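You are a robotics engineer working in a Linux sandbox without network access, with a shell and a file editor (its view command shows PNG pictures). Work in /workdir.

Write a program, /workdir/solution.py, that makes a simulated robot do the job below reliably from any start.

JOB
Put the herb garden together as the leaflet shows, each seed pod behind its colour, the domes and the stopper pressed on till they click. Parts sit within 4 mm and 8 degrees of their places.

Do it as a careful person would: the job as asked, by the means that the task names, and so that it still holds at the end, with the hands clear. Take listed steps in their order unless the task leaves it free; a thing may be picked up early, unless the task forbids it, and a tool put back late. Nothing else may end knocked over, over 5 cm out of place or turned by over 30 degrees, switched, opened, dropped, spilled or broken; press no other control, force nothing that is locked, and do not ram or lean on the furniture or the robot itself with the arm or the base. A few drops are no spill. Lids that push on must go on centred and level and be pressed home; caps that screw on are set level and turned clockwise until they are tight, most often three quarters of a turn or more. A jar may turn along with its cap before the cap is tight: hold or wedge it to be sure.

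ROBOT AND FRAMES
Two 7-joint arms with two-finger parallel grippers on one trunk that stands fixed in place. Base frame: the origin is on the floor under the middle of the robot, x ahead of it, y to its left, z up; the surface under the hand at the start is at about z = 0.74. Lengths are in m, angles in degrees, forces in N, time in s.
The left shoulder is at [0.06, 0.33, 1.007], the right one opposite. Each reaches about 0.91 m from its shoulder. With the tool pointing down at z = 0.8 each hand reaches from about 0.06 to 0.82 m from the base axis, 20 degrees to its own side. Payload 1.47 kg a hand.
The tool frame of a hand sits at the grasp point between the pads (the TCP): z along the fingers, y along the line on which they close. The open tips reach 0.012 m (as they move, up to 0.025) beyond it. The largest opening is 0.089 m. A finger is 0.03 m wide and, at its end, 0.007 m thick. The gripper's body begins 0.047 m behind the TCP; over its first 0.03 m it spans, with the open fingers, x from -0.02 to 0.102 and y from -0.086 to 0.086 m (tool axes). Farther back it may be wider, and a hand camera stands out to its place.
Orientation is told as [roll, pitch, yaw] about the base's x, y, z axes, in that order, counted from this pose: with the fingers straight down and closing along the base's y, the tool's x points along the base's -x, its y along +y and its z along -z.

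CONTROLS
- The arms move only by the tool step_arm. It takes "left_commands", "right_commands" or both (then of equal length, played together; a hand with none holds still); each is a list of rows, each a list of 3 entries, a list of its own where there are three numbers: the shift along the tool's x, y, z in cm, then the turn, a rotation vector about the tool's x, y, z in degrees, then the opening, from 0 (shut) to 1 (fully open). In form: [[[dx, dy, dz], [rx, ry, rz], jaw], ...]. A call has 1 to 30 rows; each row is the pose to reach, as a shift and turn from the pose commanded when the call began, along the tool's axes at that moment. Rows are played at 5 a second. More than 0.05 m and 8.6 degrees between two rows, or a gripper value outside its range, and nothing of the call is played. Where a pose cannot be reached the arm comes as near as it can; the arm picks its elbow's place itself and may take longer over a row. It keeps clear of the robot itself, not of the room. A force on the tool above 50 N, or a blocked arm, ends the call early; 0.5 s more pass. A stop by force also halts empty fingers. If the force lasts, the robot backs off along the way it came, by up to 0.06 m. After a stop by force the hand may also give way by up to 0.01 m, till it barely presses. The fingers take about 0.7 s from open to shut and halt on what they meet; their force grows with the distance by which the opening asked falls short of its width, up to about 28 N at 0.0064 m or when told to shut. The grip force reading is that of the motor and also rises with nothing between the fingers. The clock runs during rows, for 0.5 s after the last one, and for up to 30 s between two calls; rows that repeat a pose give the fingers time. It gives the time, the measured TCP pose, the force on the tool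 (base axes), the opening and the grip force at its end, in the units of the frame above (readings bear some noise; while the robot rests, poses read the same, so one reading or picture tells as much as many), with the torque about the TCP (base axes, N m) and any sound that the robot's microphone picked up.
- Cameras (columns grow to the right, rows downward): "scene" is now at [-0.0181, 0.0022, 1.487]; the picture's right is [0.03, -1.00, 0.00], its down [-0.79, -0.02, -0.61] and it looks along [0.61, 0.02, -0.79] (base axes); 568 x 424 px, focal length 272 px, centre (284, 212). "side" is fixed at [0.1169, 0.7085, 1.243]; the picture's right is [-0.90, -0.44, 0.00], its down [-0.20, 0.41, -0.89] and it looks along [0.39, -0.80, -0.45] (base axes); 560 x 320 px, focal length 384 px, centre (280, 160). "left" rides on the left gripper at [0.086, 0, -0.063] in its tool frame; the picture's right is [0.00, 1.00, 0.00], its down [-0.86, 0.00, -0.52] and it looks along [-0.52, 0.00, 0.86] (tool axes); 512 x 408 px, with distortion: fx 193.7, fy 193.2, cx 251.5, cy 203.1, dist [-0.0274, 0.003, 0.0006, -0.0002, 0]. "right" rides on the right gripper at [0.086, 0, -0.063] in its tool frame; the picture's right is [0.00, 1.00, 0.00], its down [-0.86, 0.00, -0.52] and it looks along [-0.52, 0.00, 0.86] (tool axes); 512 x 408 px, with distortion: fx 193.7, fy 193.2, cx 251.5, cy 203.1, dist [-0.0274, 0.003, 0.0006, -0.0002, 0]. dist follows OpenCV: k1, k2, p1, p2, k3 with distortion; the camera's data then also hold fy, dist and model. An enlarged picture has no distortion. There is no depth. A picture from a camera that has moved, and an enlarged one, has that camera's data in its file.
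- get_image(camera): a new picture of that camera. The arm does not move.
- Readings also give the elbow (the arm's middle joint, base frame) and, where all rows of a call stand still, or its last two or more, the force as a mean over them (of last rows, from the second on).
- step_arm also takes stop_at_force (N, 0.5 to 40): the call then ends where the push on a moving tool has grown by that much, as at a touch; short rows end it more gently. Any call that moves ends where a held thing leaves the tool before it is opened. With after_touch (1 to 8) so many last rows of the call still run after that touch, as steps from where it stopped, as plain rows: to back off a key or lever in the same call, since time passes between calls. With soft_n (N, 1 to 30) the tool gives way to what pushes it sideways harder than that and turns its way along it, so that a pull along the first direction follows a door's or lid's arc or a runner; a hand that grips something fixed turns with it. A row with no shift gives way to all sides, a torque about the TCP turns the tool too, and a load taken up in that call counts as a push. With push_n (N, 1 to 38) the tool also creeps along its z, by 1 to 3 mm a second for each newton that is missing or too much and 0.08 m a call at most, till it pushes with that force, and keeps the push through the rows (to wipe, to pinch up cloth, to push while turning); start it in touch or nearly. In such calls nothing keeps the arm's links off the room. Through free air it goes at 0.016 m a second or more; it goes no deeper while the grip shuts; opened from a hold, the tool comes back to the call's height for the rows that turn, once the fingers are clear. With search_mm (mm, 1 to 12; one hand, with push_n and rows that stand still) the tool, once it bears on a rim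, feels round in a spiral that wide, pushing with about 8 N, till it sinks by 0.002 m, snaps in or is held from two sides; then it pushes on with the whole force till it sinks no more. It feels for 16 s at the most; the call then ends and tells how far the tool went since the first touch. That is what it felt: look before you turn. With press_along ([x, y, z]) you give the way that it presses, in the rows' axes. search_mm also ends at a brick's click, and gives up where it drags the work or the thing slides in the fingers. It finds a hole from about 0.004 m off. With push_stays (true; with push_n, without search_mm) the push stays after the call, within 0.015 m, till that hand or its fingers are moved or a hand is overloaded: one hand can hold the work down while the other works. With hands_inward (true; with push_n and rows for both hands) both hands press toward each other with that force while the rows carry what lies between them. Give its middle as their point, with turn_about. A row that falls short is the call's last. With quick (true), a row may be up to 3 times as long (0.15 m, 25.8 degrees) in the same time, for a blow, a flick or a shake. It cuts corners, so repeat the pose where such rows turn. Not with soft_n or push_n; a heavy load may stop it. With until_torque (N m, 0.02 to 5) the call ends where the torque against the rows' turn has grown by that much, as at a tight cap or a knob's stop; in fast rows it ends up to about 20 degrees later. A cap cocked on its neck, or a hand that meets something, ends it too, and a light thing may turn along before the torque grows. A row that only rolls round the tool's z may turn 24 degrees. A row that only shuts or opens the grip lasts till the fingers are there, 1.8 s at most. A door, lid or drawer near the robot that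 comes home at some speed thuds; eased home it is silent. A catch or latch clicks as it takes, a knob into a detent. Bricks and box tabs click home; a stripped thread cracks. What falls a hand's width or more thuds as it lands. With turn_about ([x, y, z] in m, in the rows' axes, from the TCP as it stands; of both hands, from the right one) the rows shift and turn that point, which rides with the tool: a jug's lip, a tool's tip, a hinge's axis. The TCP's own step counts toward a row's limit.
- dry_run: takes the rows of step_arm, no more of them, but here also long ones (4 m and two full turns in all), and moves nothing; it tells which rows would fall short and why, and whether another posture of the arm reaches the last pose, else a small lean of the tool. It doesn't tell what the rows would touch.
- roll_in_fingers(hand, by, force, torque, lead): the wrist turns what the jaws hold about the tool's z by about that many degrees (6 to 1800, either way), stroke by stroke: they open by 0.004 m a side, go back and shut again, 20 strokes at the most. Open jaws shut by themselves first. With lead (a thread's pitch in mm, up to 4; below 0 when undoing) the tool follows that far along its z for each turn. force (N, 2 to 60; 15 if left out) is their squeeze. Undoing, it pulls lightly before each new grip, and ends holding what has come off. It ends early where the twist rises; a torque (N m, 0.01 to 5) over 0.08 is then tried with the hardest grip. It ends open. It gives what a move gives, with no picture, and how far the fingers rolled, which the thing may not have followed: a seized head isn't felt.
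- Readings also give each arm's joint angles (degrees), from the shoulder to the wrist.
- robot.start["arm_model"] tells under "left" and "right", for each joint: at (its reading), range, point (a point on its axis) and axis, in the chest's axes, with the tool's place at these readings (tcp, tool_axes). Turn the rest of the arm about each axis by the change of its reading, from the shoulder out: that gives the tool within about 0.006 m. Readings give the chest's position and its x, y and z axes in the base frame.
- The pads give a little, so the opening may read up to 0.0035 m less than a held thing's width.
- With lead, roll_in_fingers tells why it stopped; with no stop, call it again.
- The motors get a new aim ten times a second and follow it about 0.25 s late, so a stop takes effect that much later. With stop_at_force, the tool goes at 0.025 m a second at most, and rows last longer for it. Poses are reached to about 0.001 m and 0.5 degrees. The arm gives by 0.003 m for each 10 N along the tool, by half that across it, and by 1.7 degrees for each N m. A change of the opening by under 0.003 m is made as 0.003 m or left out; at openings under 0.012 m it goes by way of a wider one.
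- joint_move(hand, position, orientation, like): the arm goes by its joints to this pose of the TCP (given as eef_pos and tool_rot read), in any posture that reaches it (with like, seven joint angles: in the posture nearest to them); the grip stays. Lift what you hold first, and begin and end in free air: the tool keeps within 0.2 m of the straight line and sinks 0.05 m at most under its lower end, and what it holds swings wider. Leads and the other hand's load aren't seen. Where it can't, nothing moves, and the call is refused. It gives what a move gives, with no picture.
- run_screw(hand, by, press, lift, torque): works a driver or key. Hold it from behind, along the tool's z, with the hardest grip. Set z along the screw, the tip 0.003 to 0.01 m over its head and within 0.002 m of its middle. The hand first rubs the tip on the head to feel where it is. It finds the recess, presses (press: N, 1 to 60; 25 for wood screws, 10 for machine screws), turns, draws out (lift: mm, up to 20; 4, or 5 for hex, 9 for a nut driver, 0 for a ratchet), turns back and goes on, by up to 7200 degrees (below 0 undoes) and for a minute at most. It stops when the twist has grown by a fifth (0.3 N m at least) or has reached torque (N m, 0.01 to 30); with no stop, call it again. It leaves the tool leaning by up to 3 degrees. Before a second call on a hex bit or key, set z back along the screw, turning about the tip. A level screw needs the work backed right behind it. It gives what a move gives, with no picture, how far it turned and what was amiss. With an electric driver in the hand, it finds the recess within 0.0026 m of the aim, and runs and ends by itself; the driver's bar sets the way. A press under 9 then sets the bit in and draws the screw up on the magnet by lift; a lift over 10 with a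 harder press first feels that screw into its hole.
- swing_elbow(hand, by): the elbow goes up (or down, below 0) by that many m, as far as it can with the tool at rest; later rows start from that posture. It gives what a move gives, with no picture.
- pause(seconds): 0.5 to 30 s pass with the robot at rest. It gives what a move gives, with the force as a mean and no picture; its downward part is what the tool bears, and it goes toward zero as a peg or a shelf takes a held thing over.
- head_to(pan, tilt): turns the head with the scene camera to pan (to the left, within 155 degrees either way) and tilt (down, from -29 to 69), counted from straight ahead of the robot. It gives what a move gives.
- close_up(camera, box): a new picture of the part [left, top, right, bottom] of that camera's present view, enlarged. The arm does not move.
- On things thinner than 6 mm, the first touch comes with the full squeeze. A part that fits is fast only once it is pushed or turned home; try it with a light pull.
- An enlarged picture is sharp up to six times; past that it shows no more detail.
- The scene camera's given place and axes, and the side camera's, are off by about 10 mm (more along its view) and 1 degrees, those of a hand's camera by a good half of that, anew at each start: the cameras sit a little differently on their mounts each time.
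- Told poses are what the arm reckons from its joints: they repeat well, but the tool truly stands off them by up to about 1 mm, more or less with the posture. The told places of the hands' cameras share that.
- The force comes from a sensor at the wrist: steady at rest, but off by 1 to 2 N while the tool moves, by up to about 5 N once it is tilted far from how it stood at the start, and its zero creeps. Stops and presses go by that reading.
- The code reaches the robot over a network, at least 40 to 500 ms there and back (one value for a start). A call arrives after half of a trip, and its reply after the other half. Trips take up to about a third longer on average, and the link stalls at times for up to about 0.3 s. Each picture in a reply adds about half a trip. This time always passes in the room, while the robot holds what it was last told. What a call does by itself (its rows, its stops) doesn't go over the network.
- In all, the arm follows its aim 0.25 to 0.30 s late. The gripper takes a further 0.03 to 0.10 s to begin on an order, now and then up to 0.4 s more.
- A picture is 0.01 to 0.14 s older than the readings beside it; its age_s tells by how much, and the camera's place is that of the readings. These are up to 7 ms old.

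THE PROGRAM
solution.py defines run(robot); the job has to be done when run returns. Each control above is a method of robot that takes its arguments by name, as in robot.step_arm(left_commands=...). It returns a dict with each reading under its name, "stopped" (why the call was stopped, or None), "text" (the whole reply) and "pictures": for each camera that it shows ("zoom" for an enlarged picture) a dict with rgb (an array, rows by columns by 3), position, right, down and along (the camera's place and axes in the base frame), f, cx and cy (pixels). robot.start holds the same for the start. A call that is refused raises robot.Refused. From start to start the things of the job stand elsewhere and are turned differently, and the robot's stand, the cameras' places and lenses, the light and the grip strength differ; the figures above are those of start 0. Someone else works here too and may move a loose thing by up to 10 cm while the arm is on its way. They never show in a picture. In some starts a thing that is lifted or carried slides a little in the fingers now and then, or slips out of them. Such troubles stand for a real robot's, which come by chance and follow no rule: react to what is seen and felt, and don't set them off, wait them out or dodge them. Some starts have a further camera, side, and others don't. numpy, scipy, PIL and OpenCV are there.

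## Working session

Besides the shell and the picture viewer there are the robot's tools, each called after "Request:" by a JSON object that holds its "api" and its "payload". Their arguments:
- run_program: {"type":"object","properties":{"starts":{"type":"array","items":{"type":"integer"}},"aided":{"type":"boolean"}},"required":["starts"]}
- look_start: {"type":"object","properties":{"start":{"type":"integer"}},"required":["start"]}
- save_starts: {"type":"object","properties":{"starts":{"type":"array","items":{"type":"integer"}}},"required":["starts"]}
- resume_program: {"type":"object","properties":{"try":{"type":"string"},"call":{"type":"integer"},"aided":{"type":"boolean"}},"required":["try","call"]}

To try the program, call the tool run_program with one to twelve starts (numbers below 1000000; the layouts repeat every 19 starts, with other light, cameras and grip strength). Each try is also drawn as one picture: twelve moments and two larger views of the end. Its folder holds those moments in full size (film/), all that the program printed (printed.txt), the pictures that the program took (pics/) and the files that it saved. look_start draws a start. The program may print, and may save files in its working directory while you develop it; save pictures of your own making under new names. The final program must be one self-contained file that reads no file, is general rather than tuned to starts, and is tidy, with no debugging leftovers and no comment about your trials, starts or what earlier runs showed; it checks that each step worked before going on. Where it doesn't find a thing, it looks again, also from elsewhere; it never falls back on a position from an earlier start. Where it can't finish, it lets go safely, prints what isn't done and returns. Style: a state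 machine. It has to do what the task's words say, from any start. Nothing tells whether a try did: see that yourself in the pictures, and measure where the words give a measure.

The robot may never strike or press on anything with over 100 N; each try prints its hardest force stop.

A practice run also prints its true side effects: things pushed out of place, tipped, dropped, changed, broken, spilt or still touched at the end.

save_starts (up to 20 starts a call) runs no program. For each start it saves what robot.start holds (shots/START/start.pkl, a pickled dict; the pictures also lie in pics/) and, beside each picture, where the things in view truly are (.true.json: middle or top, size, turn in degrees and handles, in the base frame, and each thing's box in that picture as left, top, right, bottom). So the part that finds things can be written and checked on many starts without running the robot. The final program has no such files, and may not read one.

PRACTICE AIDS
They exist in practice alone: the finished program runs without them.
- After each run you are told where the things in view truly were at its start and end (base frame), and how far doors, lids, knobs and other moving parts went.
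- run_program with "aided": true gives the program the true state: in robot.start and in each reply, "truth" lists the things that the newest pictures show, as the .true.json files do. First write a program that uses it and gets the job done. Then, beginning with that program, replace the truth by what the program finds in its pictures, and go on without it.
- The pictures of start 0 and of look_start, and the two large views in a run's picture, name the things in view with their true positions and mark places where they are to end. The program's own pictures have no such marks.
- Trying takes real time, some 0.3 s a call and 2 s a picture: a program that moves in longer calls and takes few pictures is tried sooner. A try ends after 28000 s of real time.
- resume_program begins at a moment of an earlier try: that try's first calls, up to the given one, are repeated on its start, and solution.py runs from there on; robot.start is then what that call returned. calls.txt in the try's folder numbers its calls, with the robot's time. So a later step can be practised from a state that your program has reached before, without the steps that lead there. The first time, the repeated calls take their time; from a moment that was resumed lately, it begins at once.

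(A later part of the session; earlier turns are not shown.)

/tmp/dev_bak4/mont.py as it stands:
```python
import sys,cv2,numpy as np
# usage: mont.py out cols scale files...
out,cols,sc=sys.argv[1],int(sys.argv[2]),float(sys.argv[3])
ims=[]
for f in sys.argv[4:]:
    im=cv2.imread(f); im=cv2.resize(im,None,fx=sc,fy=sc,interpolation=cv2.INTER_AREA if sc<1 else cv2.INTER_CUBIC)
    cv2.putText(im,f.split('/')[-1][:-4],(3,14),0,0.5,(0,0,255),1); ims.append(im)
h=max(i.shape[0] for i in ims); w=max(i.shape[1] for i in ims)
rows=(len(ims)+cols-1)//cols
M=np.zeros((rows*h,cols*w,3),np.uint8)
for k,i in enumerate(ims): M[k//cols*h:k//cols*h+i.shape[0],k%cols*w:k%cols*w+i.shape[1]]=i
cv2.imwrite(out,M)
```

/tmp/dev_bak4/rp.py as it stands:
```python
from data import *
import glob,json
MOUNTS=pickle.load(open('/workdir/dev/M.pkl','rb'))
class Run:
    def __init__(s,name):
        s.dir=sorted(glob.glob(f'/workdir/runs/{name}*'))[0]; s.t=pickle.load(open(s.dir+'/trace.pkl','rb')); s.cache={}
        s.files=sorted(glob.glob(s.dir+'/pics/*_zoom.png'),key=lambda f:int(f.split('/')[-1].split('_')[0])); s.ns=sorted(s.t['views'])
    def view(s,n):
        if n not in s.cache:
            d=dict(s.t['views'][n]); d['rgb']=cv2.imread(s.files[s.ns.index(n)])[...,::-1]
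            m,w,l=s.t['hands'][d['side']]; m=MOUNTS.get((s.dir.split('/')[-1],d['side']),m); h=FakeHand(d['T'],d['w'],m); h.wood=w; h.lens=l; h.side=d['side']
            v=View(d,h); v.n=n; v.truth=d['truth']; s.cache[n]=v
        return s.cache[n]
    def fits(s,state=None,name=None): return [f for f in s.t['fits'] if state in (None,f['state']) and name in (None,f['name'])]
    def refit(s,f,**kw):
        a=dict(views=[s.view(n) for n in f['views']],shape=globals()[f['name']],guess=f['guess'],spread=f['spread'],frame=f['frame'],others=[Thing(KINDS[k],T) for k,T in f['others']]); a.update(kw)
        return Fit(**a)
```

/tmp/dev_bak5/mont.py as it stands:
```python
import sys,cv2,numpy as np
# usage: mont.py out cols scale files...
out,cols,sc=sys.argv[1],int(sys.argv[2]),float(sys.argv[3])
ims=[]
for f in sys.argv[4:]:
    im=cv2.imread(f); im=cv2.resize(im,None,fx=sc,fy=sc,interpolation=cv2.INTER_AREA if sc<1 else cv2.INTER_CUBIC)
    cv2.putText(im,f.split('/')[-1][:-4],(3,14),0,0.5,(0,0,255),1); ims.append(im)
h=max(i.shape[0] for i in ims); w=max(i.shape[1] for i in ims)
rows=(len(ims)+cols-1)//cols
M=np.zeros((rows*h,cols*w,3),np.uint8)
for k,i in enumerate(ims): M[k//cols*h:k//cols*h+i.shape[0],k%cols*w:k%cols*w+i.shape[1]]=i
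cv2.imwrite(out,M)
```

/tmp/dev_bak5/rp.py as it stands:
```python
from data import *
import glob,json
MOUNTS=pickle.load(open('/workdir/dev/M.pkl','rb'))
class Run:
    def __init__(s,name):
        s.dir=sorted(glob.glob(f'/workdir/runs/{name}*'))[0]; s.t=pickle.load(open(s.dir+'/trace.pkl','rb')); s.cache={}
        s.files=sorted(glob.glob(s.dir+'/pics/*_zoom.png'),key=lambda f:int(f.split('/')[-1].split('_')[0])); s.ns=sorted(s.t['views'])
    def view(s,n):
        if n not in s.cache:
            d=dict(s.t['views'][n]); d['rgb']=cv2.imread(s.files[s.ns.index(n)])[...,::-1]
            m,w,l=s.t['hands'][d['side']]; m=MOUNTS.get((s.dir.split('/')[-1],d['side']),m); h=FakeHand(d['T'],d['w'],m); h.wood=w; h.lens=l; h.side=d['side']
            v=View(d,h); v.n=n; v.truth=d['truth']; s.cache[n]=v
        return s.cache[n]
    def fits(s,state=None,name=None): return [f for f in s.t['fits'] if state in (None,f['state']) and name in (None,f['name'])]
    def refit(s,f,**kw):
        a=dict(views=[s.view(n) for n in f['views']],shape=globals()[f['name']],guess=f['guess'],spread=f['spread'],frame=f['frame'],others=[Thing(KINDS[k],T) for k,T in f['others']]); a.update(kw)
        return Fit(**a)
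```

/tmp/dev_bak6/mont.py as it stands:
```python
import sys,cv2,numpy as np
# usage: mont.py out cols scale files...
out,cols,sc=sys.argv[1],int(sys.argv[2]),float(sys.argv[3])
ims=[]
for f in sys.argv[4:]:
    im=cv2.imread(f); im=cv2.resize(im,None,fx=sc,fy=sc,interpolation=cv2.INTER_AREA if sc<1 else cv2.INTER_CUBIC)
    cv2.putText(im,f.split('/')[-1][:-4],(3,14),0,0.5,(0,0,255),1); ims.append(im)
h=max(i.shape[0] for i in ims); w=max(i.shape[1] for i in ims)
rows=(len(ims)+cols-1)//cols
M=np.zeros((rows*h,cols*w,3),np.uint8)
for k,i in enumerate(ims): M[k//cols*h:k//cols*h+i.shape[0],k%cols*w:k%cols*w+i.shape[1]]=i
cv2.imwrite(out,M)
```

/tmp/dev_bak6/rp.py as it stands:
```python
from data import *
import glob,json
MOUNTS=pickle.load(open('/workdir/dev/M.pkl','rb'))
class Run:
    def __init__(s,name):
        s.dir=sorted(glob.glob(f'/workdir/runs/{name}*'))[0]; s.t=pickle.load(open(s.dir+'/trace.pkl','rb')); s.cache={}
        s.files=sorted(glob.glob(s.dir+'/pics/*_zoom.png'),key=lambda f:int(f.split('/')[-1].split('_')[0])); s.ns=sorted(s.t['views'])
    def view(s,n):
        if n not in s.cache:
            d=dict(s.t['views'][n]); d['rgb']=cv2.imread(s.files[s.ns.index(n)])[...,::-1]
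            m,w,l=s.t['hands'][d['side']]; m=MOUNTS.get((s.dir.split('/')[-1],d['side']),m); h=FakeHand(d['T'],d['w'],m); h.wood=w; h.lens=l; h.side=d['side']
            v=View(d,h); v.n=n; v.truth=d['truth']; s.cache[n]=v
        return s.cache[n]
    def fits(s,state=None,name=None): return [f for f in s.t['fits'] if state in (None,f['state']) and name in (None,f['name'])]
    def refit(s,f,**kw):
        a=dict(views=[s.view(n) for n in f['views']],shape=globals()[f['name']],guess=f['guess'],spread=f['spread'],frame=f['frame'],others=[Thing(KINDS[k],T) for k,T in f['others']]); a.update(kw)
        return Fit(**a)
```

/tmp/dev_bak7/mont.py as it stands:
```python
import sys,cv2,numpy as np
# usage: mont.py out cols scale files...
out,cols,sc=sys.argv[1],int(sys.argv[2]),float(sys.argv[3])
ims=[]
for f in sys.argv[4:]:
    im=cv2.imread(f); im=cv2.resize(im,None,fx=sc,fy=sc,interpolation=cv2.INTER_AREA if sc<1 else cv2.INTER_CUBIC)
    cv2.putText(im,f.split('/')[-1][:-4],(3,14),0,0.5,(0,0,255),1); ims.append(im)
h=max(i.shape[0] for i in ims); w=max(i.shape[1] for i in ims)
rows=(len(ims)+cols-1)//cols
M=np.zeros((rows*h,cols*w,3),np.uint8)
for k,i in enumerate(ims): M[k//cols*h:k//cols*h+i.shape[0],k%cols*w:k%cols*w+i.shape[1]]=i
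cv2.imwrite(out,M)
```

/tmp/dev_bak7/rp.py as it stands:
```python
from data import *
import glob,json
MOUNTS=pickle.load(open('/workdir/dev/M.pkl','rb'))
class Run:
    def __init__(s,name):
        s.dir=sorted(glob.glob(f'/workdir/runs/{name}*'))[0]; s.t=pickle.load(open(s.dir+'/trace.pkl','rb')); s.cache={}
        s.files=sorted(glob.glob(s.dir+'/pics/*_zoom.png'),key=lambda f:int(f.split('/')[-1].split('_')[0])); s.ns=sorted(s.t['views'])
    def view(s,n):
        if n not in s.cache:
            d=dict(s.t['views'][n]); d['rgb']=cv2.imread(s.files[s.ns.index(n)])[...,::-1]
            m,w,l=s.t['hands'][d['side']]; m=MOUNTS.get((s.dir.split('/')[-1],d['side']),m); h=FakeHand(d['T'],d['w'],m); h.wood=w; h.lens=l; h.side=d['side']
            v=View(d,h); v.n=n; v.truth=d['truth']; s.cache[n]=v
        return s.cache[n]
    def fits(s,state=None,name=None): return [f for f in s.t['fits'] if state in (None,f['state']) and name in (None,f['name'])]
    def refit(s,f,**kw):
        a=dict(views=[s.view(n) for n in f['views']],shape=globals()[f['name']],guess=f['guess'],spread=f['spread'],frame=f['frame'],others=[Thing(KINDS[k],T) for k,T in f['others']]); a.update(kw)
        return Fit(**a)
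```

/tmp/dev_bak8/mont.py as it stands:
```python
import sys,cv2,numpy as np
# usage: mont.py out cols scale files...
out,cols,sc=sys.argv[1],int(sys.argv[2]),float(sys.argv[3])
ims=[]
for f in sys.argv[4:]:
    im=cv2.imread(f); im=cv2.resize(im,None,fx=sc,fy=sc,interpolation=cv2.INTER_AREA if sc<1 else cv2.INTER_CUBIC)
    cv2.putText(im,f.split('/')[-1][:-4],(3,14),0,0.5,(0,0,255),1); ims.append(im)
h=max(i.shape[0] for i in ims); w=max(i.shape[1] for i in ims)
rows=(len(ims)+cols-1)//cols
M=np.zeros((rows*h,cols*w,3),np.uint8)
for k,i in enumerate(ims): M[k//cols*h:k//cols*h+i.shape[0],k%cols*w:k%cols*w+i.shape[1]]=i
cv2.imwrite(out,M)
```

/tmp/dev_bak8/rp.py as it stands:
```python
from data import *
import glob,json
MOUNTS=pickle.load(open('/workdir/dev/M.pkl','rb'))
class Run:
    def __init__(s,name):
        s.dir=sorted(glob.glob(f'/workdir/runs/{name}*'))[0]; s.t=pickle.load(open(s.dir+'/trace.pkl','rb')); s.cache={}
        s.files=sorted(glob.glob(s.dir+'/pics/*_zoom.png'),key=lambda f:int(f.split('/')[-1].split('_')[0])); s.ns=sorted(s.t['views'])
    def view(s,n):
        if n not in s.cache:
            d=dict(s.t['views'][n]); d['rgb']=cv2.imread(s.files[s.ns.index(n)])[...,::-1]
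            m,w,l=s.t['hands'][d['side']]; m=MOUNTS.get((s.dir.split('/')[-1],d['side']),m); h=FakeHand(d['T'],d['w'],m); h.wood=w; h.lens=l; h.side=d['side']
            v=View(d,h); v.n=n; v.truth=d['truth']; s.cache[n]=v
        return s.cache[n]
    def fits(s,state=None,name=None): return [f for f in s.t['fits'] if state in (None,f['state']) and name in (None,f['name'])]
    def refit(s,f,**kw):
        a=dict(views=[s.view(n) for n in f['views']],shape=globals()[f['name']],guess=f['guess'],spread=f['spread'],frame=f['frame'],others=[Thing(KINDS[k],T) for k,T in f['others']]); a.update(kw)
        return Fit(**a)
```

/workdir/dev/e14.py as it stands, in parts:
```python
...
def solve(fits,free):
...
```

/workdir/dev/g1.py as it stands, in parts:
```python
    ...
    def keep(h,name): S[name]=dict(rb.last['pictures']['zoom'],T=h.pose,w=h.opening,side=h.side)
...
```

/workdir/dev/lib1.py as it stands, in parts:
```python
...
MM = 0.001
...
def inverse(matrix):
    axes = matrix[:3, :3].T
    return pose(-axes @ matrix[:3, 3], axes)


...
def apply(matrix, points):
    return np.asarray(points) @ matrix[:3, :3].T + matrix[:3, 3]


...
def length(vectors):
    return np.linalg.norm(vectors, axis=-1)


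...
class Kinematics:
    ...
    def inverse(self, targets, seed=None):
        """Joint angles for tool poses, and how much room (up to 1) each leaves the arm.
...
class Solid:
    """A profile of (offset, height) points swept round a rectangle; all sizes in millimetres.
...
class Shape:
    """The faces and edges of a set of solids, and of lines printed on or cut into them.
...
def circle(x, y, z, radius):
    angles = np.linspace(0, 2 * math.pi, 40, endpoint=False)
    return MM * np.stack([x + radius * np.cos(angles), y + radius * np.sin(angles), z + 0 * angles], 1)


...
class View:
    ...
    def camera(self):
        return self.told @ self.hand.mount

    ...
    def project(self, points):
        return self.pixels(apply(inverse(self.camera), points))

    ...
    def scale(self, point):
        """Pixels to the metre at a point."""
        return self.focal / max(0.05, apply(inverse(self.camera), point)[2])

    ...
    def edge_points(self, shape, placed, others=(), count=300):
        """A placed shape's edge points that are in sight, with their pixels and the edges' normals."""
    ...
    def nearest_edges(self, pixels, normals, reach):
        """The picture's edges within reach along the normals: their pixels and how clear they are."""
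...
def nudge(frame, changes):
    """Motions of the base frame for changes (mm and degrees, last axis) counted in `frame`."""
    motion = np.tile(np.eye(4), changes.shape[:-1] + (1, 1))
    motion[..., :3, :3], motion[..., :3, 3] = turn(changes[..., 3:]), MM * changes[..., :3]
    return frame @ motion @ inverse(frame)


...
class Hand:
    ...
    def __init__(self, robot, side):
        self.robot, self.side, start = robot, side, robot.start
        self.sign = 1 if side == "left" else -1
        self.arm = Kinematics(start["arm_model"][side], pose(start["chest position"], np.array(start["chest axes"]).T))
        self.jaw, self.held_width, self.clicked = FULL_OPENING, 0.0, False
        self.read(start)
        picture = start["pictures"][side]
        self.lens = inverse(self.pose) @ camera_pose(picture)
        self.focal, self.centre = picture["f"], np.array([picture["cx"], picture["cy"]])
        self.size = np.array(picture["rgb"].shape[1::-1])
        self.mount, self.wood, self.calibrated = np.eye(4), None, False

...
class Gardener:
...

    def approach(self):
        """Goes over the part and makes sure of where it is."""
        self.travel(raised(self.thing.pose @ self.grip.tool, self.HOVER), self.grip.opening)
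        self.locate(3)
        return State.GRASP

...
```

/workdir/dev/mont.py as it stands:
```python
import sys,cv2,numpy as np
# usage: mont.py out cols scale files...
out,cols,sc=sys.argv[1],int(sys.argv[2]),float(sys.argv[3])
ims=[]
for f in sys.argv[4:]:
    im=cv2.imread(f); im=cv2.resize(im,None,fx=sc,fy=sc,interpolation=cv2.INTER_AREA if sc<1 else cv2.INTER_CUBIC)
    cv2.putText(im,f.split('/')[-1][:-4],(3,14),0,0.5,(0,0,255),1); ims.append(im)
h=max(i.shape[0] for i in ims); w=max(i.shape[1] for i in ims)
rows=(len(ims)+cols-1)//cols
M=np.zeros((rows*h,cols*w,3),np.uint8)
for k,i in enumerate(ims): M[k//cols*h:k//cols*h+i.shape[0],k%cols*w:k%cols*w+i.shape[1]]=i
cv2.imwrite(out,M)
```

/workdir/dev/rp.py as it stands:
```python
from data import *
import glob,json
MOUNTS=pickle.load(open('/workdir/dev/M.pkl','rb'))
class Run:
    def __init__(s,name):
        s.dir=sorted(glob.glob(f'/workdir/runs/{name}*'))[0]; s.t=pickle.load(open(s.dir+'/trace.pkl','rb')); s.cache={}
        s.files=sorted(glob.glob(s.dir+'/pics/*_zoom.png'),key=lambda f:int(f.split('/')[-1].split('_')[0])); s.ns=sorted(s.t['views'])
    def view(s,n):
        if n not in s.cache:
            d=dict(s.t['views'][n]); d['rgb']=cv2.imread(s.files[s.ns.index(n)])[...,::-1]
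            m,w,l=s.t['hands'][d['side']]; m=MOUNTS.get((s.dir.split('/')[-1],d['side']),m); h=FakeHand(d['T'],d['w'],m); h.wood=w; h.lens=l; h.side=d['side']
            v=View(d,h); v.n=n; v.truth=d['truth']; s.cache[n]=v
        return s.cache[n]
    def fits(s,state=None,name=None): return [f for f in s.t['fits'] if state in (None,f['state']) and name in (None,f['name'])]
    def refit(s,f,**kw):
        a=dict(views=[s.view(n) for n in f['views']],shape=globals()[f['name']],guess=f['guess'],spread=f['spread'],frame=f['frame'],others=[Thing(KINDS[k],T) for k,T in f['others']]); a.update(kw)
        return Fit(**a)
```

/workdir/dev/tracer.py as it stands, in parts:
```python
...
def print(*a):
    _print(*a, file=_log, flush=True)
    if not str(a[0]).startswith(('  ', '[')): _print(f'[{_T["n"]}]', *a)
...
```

View /tmp/m.png

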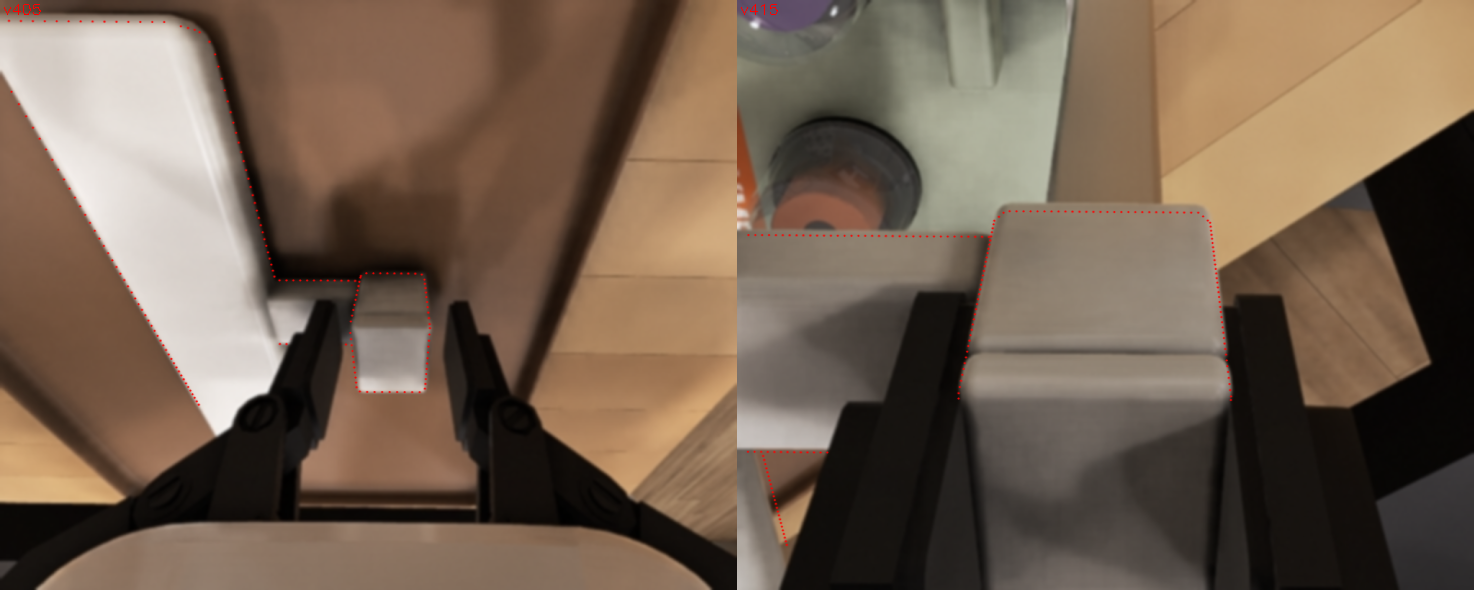

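```bash
cd /workdir/dev; cat > meas2.py <<'E'
from rp import *
np.set_printoptions(precision=2,suppress=True,linewidth=200)
def rb(x,y,sx,sy,z0,z1,b0,b1,corner):
    prof=[(corner-b0,z0),(corner-0.3*b0,z0+0.3*b0),(corner,z0+b0),(corner,z1-b1),(corner-0.3*b1,z1-0.3*b1),(corner-b1,z1)]
    return Solid(prof,(sx/2-corner,sy/2-corner),(x,y),())
def build(D):
    return Shape([rb(0,0,D['sx'],D['sy'],0,D['sz'],D['sb0'],D['sb1'],D['sc']),rb(0,-32,D['ax'],42,D['az0'],D['az1'],D['ab'],D['ab'],1.5),
      rb(0,D['hy'],D['hx'],D['hw'],D['hz0'],D['hz1'],D['hb'],D['hb'],D['hc'])])
D=dict(sx=36,sy=27.4,sz=34,sb0=1.2,sb1=1.5,sc=1.5,ax=28,az0=0,az1=13,ab=1.4,hy=-77.5,hx=200,hw=53.5,hz0=0,hz1=13.8,hb=2,hc=5.4)
D0=dict(D); names=list(D)
groups=[]
for name in sys.argv[1:]:
    R=Run(name); F=R.fits(None,'LAMP')
    cal=[f for f in F if f['state']=='calibrate']
    if cal:
        last=cal[-1]['n']; fs=[f for f in cal if f['n']==last]; fs=fs[-len(fs)//3:]
        for f in fs[2:]:
            if f['q']>0.6: groups.append(dict(kind='cal',name=name,views=[R.view(f['views'][0])],rel=False,P=f['pose'],sp=(2,2,.5,.2,.2,.5)))
    for st in ('approach','grasp'):
        fs=[f for f in F if f['state']==st]
        if fs and fs[-2]['q']>0.6: f=fs[-2]; groups.append(dict(kind=st,name=name,views=[R.view(f['views'][0])],rel=False,P=f['pose'],sp=(2,2,.7,.4,.4,.5)))
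    al=[f for f in F if f['state']=='align']; ns=sorted({f['n'] for f in al}); seq=[n for n in ns if n-ns[0]<9]
    if len(seq)>1:
        f=max([f for f in al if f['n']==seq[0]],key=lambda f:f['q'])
        groups.append(dict(kind='hand',name=name,views=[R.view(n) for n in seq[:2]],rel=True,P=inverse(R.view(seq[0]).tool)@f['pose'],sp=(5,2,5,4,4,2)))
for g in groups: g['x']=np.zeros(6)
for it,reach in enumerate((1.2,1.0,0.8,0.6,0.5,0.5)):
    sh=build(D); dsh=[]
    for n in names:
        D2=dict(D); D2[n]+=0.01; dsh.append((build(D2).edges[:,:6]-sh.edges[:,:6])/0.01)
    H=np.eye(len(names))/1.0**2; b=np.array([D[n]-D0[n] for n in names])/1.0**2; keep=[]; res={}
    for g in groups:
        A=[];B=[];r=[]
        for v in g['views']:
            base=(v.tool if g['rel'] else np.eye(4))@g['P']
            def placed(x): return base@nudge(np.eye(4),x)
            T=placed(g['x']); P,uv,nrm=v.edge_points(sh,T,(),250)
            sc=v.scale(T[:3,3]); span=max(1.5,reach*MM*sc); found,cl=v.nearest_edges(uv,nrm,span)
            s,e=sh.edges[:,:3],sh.edges[:,3:6]; sp=e-s; i=np.arange(len(P))
            tt=np.clip(((P[:,None]-s)*sp).sum(2)/((sp*sp).sum(1)+1e-18),0,1); j=length(P[:,None]-s-tt[...,None]*sp).argmin(1); tt=tt[i,j][:,None]
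            gap=lambda T,P:((v.project(apply(T,P))-found)*nrm).sum(1)/(sc*MM)
            g0=gap(T,P); w=np.sqrt(cl/(1+(g0/(0.4*span/sc/MM))**2))*0.6*min(1,sc*MM/4)*3
            A.append(np.stack([(gap(T,P+0.01*(ds[j,:3]*(1-tt)+ds[j,3:]*tt))-g0)/0.01 for ds in dsh],1)*w[:,None])
            B.append(np.stack([(gap(placed(g['x']+0.01*d),P)-g0)/0.01 for d in np.eye(6)],1)*w[:,None]); r.append(g0*w)
            res.setdefault(g['kind'],[]).append(np.median(abs(g0)))
        A,B,r=np.vstack(A),np.vstack(B),np.concatenate(r); pr=1/np.array(g['sp'])**2
        C=np.linalg.inv(B.T@B+np.diag(pr)); bb=B.T@r+pr*g['x']
        H+=A.T@A-A.T@B@C@B.T@A; b+=A.T@r-A.T@B@C@bb; keep.append((C,bb,B.T@A))
    d=-np.linalg.solve(H,b)*(it>0)
    for g,(C,bb,BA) in zip(groups,keep): g['x']=g['x']-C@(bb+BA@d)
    for n,k in zip(names,d): D[n]+=k
    print({k:round(float(np.mean(v)),3) for k,v in res.items()},{k:round(float(v),2) for k,v in D.items()},flush=True)
print('sd',dict(zip(names,np.sqrt(np.diag(np.linalg.inv(H))).round(2))))
for g in groups:
    if g['kind']=='hand': print(g['name'],g['x'])
E
python3 meas2.py $(cd ../runs; ls -d 036_* 035_* 034_*)
```

```text
{'cal': 0.133, 'approach': 0.127, 'grasp': 0.211, 'hand': 0.294} {'sx': 36.0, 'sy': 27.4, 'sz': 34.0, 'sb0': 1.2, 'sb1': 1.5, 'sc': 1.5, 'ax': 28.0, 'az0': 0.0, 'az1': 13.0, 'ab': 1.4, 'hy': -77.5, 'hx': 200.0, 'hw': 53.5, 'hz0': 0.0, 'hz1': 13.8, 'hb': 2.0, 'hc': 5.4}
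{'cal': 0.135, 'approach': 0.138, 'grasp': 0.19, 'hand': 0.246} {'sx': 36.07, 'sy': 27.27, 'sz': 34.19, 'sb0': 1.44, 'sb1': 2.13, 'sc': 1.44, 'ax': 27.79, 'az0': -0.02, 'az1': 13.33, 'ab': 1.78, 'hy': -77.48, 'hx': 200.57, 'hw': 53.81, 'hz0': -0.26, 'hz1': 14.67, 'hb': 3.54, 'hc': 6.0}
{'cal': 0.091, 'approach': 0.093, 'grasp': 0.108, 'hand': 0.216} {'sx': 36.08, 'sy': 27.18, 'sz': 34.19, 'sb0': 1.52, 'sb1': 2.15, 'sc': 1.37, 'ax': 27.75, 'az0': 0.14, 'az1': 13.31, 'ab': 1.7, 'hy': -77.49, 'hx': 200.65, 'hw': 53.86, 'hz0': -0.16, 'hz1': 14.84, 'hb': 3.8, 'hc': 6.09}
{'cal': 0.086, 'approach': 0.081, 'grasp': 0.105, 'hand': 0.208} {'sx': 36.08, 'sy': 27.13, 'sz': 34.3, 'sb0': 1.5, 'sb1': 2.31, 'sc': 1.32, 'ax': 27.74, 'az0': 0.23, 'az1': 13.23, 'ab': 1.59, 'hy': -77.51, 'hx': 200.67, 'hw': 53.87, 'hz0': -0.05, 'hz1': 14.82, 'hb': 3.8, 'hc': 6.11}
{'cal': 0.084, 'approach': 0.075, 'grasp': 0.108, 'hand': 0.202} {'sx': 36.07, 'sy': 27.09, 'sz': 34.37, 'sb0': 1.52, 'sb1': 2.38, 'sc': 1.27, 'ax': 27.73, 'az0': 0.32, 'az1': 13.18, 'ab': 1.49, 'hy': -77.51, 'hx': 200.65, 'hw': 53.86, 'hz0': 0.09, 'hz1': 14.77, 'hb': 3.73, 'hc': 6.11}
{'cal': 0.083, 'approach': 0.074, 'grasp': 0.115, 'hand': 0.193} {'sx': 36.06, 'sy': 27.07, 'sz': 34.36, 'sb0': 1.5, 'sb1': 2.37, 'sc': 1.24, 'ax': 27.73, 'az0': 0.35, 'az1': 13.13, 'ab': 1.44, 'hy': -77.52, 'hx': 200.66, 'hw': 53.87, 'hz0': 0.16, 'hz1': 14.71, 'hb': 3.67, 'hc': 6.11}
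sd {'sx': np.float64(0.06), 'sy': np.float64(0.05), 'sz': np.float64(0.19), 'sb0': np.float64(0.24), 'sb1': np.float64(0.22), 'sc': np.float64(0.05), 'ax': np.float64(0.09), 'az0': np.float64(0.25), 'az1': np.float64(0.25), 'ab': np.float64(0.32), 'hy': np.float64(0.06), 'hx': np.float64(0.17), 'hw': np.float64(0.06), 'hz0': np.float64(0.26), 'hz1': np.float64(0.24), 'hb': np.float64(0.25), 'hc': np.float64(0.12)}
034_start3 [-0.27  0.4   0.02  0.09 -0.54  0.58]
034_start4 [ 0.1   0.11  0.17  0.28 -0.12 -0.06]
034_start5 [-0.23  0.46  0.03  0.19 -0.21  0.1 ]
035_start38 [ 0.19  0.63 -0.01 -0.29  0.11  0.  ]
035_start44 [ 0.25  0.14  0.11  0.09  0.34 -0.46]
035_start45 [ 0.29  0.17 -0.36 -0.21  0.5  -0.45]
035_start47 [-0.31  0.49  0.68  0.33 -0.26  0.47]
035_start48 [ 0.04  0.52  0.24 -0.    0.42 -0.32]
035_start50 [ 0.24 -0.16 -0.15  0.01  0.86 -0.83]
035_start54 [-0.34  0.38  0.54  0.41 -0.13  0.04]
035_start56 [ 0.74  0.23 -0.45 -0.29  0.33 -0.41]
036_start39 [-0.76  0.33  1.25  0.9  -0.24  0.01]
036_start46 [-0.34  0.38  0.23  0.92 -0.94  0.54]
036_start49 [ 0.11  0.03 -0.41 -0.22  0.73 -0.78]
036_start51 [ 0.4  -0.2   0.04  0.31  0.01 -0.19]
036_start52 [ 0.03  0.27  0.81  0.33  0.08 -0.16]
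036_start53 [ 0.54 -0.01 -0.3   0.03 -0.09  0.16]
036_start57 [ 0.28  0.61  0.07 -0.3   0.25 -0.16]
036_start67 [ 0.28 -0.03  0.18  0.3  -0.19 -0.01]
```

```bash
cd /workdir/dev; sed -i "s/base=(v.tool if g\['rel'\]/base=(v.camera if g['rel']/; s/P=inverse(R.view(seq\[0\]).tool)@/P=inverse(R.view(seq[0]).camera)@/" meas2.py; python3 meas2.py $(cd ../runs; ls -d 036_* 035_* 034_*)
```

```text
{'cal': 0.133, 'approach': 0.127, 'grasp': 0.211, 'hand': 0.277} {'sx': 36.0, 'sy': 27.4, 'sz': 34.0, 'sb0': 1.2, 'sb1': 1.5, 'sc': 1.5, 'ax': 28.0, 'az0': 0.0, 'az1': 13.0, 'ab': 1.4, 'hy': -77.5, 'hx': 200.0, 'hw': 53.5, 'hz0': 0.0, 'hz1': 13.8, 'hb': 2.0, 'hc': 5.4}
{'cal': 0.135, 'approach': 0.138, 'grasp': 0.19, 'hand': 0.248} {'sx': 36.05, 'sy': 27.27, 'sz': 34.08, 'sb0': 1.42, 'sb1': 1.92, 'sc': 1.44, 'ax': 27.78, 'az0': 0.21, 'az1': 13.09, 'ab': 1.49, 'hy': -77.47, 'hx': 200.54, 'hw': 53.8, 'hz0': -0.01, 'hz1': 14.55, 'hb': 3.36, 'hc': 5.99}
{'cal': 0.089, 'approach': 0.084, 'grasp': 0.1, 'hand': 0.196} {'sx': 36.05, 'sy': 27.16, 'sz': 34.06, 'sb0': 1.45, 'sb1': 1.9, 'sc': 1.37, 'ax': 27.74, 'az0': 0.4, 'az1': 13.05, 'ab': 1.36, 'hy': -77.47, 'hx': 200.59, 'hw': 53.84, 'hz0': 0.22, 'hz1': 14.66, 'hb': 3.52, 'hc': 6.08}
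{'cal': 0.083, 'approach': 0.072, 'grasp': 0.102, 'hand': 0.185} {'sx': 36.05, 'sy': 27.1, 'sz': 34.05, 'sb0': 1.44, 'sb1': 1.88, 'sc': 1.33, 'ax': 27.73, 'az0': 0.43, 'az1': 13.05, 'ab': 1.34, 'hy': -77.48, 'hx': 200.58, 'hw': 53.84, 'hz0': 0.41, 'hz1': 14.64, 'hb': 3.48, 'hc': 6.1}
{'cal': 0.081, 'approach': 0.07, 'grasp': 0.109, 'hand': 0.174} {'sx': 36.06, 'sy': 27.06, 'sz': 34.03, 'sb0': 1.43, 'sb1': 1.87, 'sc': 1.31, 'ax': 27.72, 'az0': 0.41, 'az1': 13.04, 'ab': 1.35, 'hy': -77.49, 'hx': 200.58, 'hw': 53.84, 'hz0': 0.51, 'hz1': 14.61, 'hb': 3.44, 'hc': 6.11}
{'cal': 0.081, 'approach': 0.068, 'grasp': 0.115, 'hand': 0.164} {'sx': 36.06, 'sy': 27.03, 'sz': 34.01, 'sb0': 1.43, 'sb1': 1.83, 'sc': 1.29, 'ax': 27.72, 'az0': 0.42, 'az1': 13.04, 'ab': 1.35, 'hy': -77.49, 'hx': 200.57, 'hw': 53.84, 'hz0': 0.61, 'hz1': 14.57, 'hb': 3.39, 'hc': 6.11}
sd {'sx': np.float64(0.06), 'sy': np.float64(0.05), 'sz': np.float64(0.17), 'sb0': np.float64(0.24), 'sb1': np.float64(0.13), 'sc': np.float64(0.07), 'ax': np.float64(0.09), 'az0': np.float64(0.24), 'az1': np.float64(0.24), 'ab': np.float64(0.31), 'hy': np.float64(0.06), 'hx': np.float64(0.17), 'hw': np.float64(0.06), 'hz0': np.float64(0.25), 'hz1': np.float64(0.24), 'hb': np.float64(0.25), 'hc': np.float64(0.12)}
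034_start3 [-0.26  0.31  0.21  0.4  -1.04  0.78]
034_start4 [ 0.15  0.4   0.27  0.17  0.05 -0.3 ]
034_start5 [ 0.01  0.46 -0.33  0.03 -0.37  0.2 ]
035_start38 [ 0.3   0.6  -0.24 -0.44  0.33 -0.19]
035_start44 [ 0.23  0.15  0.2   0.12  0.3  -0.52]
035_start45 [ 0.31  0.42 -0.24 -0.2   0.29 -0.28]
035_start47 [-0.04  0.38  0.56  0.3  -0.09  0.31]
035_start48 [ 0.31  0.19 -0.05 -0.06  0.31 -0.48]
035_start50 [-0.17  0.02  0.02  0.05  0.99 -0.84]
035_start54 [ 0.25  0.3  -0.22 -0.1   0.16 -0.24]
035_start56 [ 0.36  0.42  0.18  0.02  0.24 -0.39]
036_start39 [-0.07  0.35  0.19  0.16  0.11 -0.27]
036_start46 [-0.58  0.71  1.32  1.36 -1.2   0.6 ]
036_start49 [ 0.31  0.07 -0.26 -0.12  0.57 -0.73]
036_start51 [ 0.3  -0.31  0.11  0.33 -0.21 -0.19]
036_start52 [ 0.01  0.22  0.13 -0.07  0.4  -0.38]
036_start53 [ 0.42 -0.04  0.17  0.21  0.19 -0.67]
036_start57 [ 0.02  0.29  0.15 -0.08 -0.18 -0.13]
036_start67 [ 0.11  0.3   0.42  0.32 -0.21  0.01]
```

```bash
cd /workdir/dev; sed -i "s/enumerate((1.2,1.0,0.8,0.6,0.5,0.5))/enumerate((1.2,1.2,1.2,1.0,1.0,1.0,0.8,0.8,0.8,0.6,0.5,0.5))/; s/^D=dict(.*/D=dict(sx=36,sy=27,sz=34,sb0=1.2,sb1=1.5,sc=1.4,ax=28,az0=0.4,az1=13,ab=1.4,hy=-77.5,hx=200.4,hw=53.8,hz0=0.4,hz1=14.5,hb=3.2,hc=6)/" meas2.py; cat >> meas2.py <<'E'
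ims=[]
for g in [g for g in groups if g['kind']=='hand' and g['name'][-2:] in ('49','39')]:
    for v in g['views']:
        im=cv2.resize(np.clip(v.image,0,255).astype('u1')[...,::-1],None,fx=2,fy=2,interpolation=cv2.INTER_CUBIC)
        for u,w in v.edge_points(build(D),v.camera@g['P']@nudge(np.eye(4),g['x']),(),200)[1]: cv2.circle(im,(int((2*u+.5)*16),int((2*w+.5)*16)),18,(0,0,255),-1,cv2.LINE_AA,4)
        cv2.imwrite(f'/tmp/v{v.n}.png',im); ims.append(f'/tmp/v{v.n}.png')
import os; os.system('python3 mont.py /tmp/m.png 2 0.72 '+' '.join(ims))
E
python3 meas2.py $(cd ../runs; ls -d 036_* 035_* 034_*) | grep -v "^03" | tail -4
```

```text
{'cal': 0.08, 'approach': 0.068, 'grasp': 0.127, 'hand': 0.166} {'sx': 36.03, 'sy': 26.98, 'sz': 33.89, 'sb0': 1.45, 'sb1': 1.57, 'sc': 1.25, 'ax': 27.71, 'az0': 0.57, 'az1': 12.99, 'ab': 1.18, 'hy': -77.48, 'hx': 200.56, 'hw': 53.85, 'hz0': 0.69, 'hz1': 14.66, 'hb': 3.47, 'hc': 6.14}
{'cal': 0.081, 'approach': 0.07, 'grasp': 0.128, 'hand': 0.16} {'sx': 36.03, 'sy': 26.99, 'sz': 33.92, 'sb0': 1.47, 'sb1': 1.62, 'sc': 1.26, 'ax': 27.71, 'az0': 0.55, 'az1': 12.99, 'ab': 1.2, 'hy': -77.48, 'hx': 200.55, 'hw': 53.85, 'hz0': 0.68, 'hz1': 14.66, 'hb': 3.47, 'hc': 6.14}
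{'cal': 0.081, 'approach': 0.068, 'grasp': 0.126, 'hand': 0.158} {'sx': 36.03, 'sy': 26.99, 'sz': 33.95, 'sb0': 1.46, 'sb1': 1.67, 'sc': 1.26, 'ax': 27.71, 'az0': 0.54, 'az1': 12.99, 'ab': 1.21, 'hy': -77.48, 'hx': 200.56, 'hw': 53.85, 'hz0': 0.67, 'hz1': 14.65, 'hb': 3.47, 'hc': 6.14}
sd {'sx': np.float64(0.06), 'sy': np.float64(0.05), 'sz': np.float64(0.17), 'sb0': np.float64(0.24), 'sb1': np.float64(0.13), 'sc': np.float64(0.07), 'ax': np.float64(0.09), 'az0': np.float64(0.24), 'az1': np.float64(0.24), 'ab': np.float64(0.31), 'hy': np.float64(0.06), 'hx': np.float64(0.17), 'hw': np.float64(0.06), 'hz0': np.float64(0.25), 'hz1': np.float64(0.24), 'hb': np.float64(0.25), 'hc': np.float64(0.12)}
```

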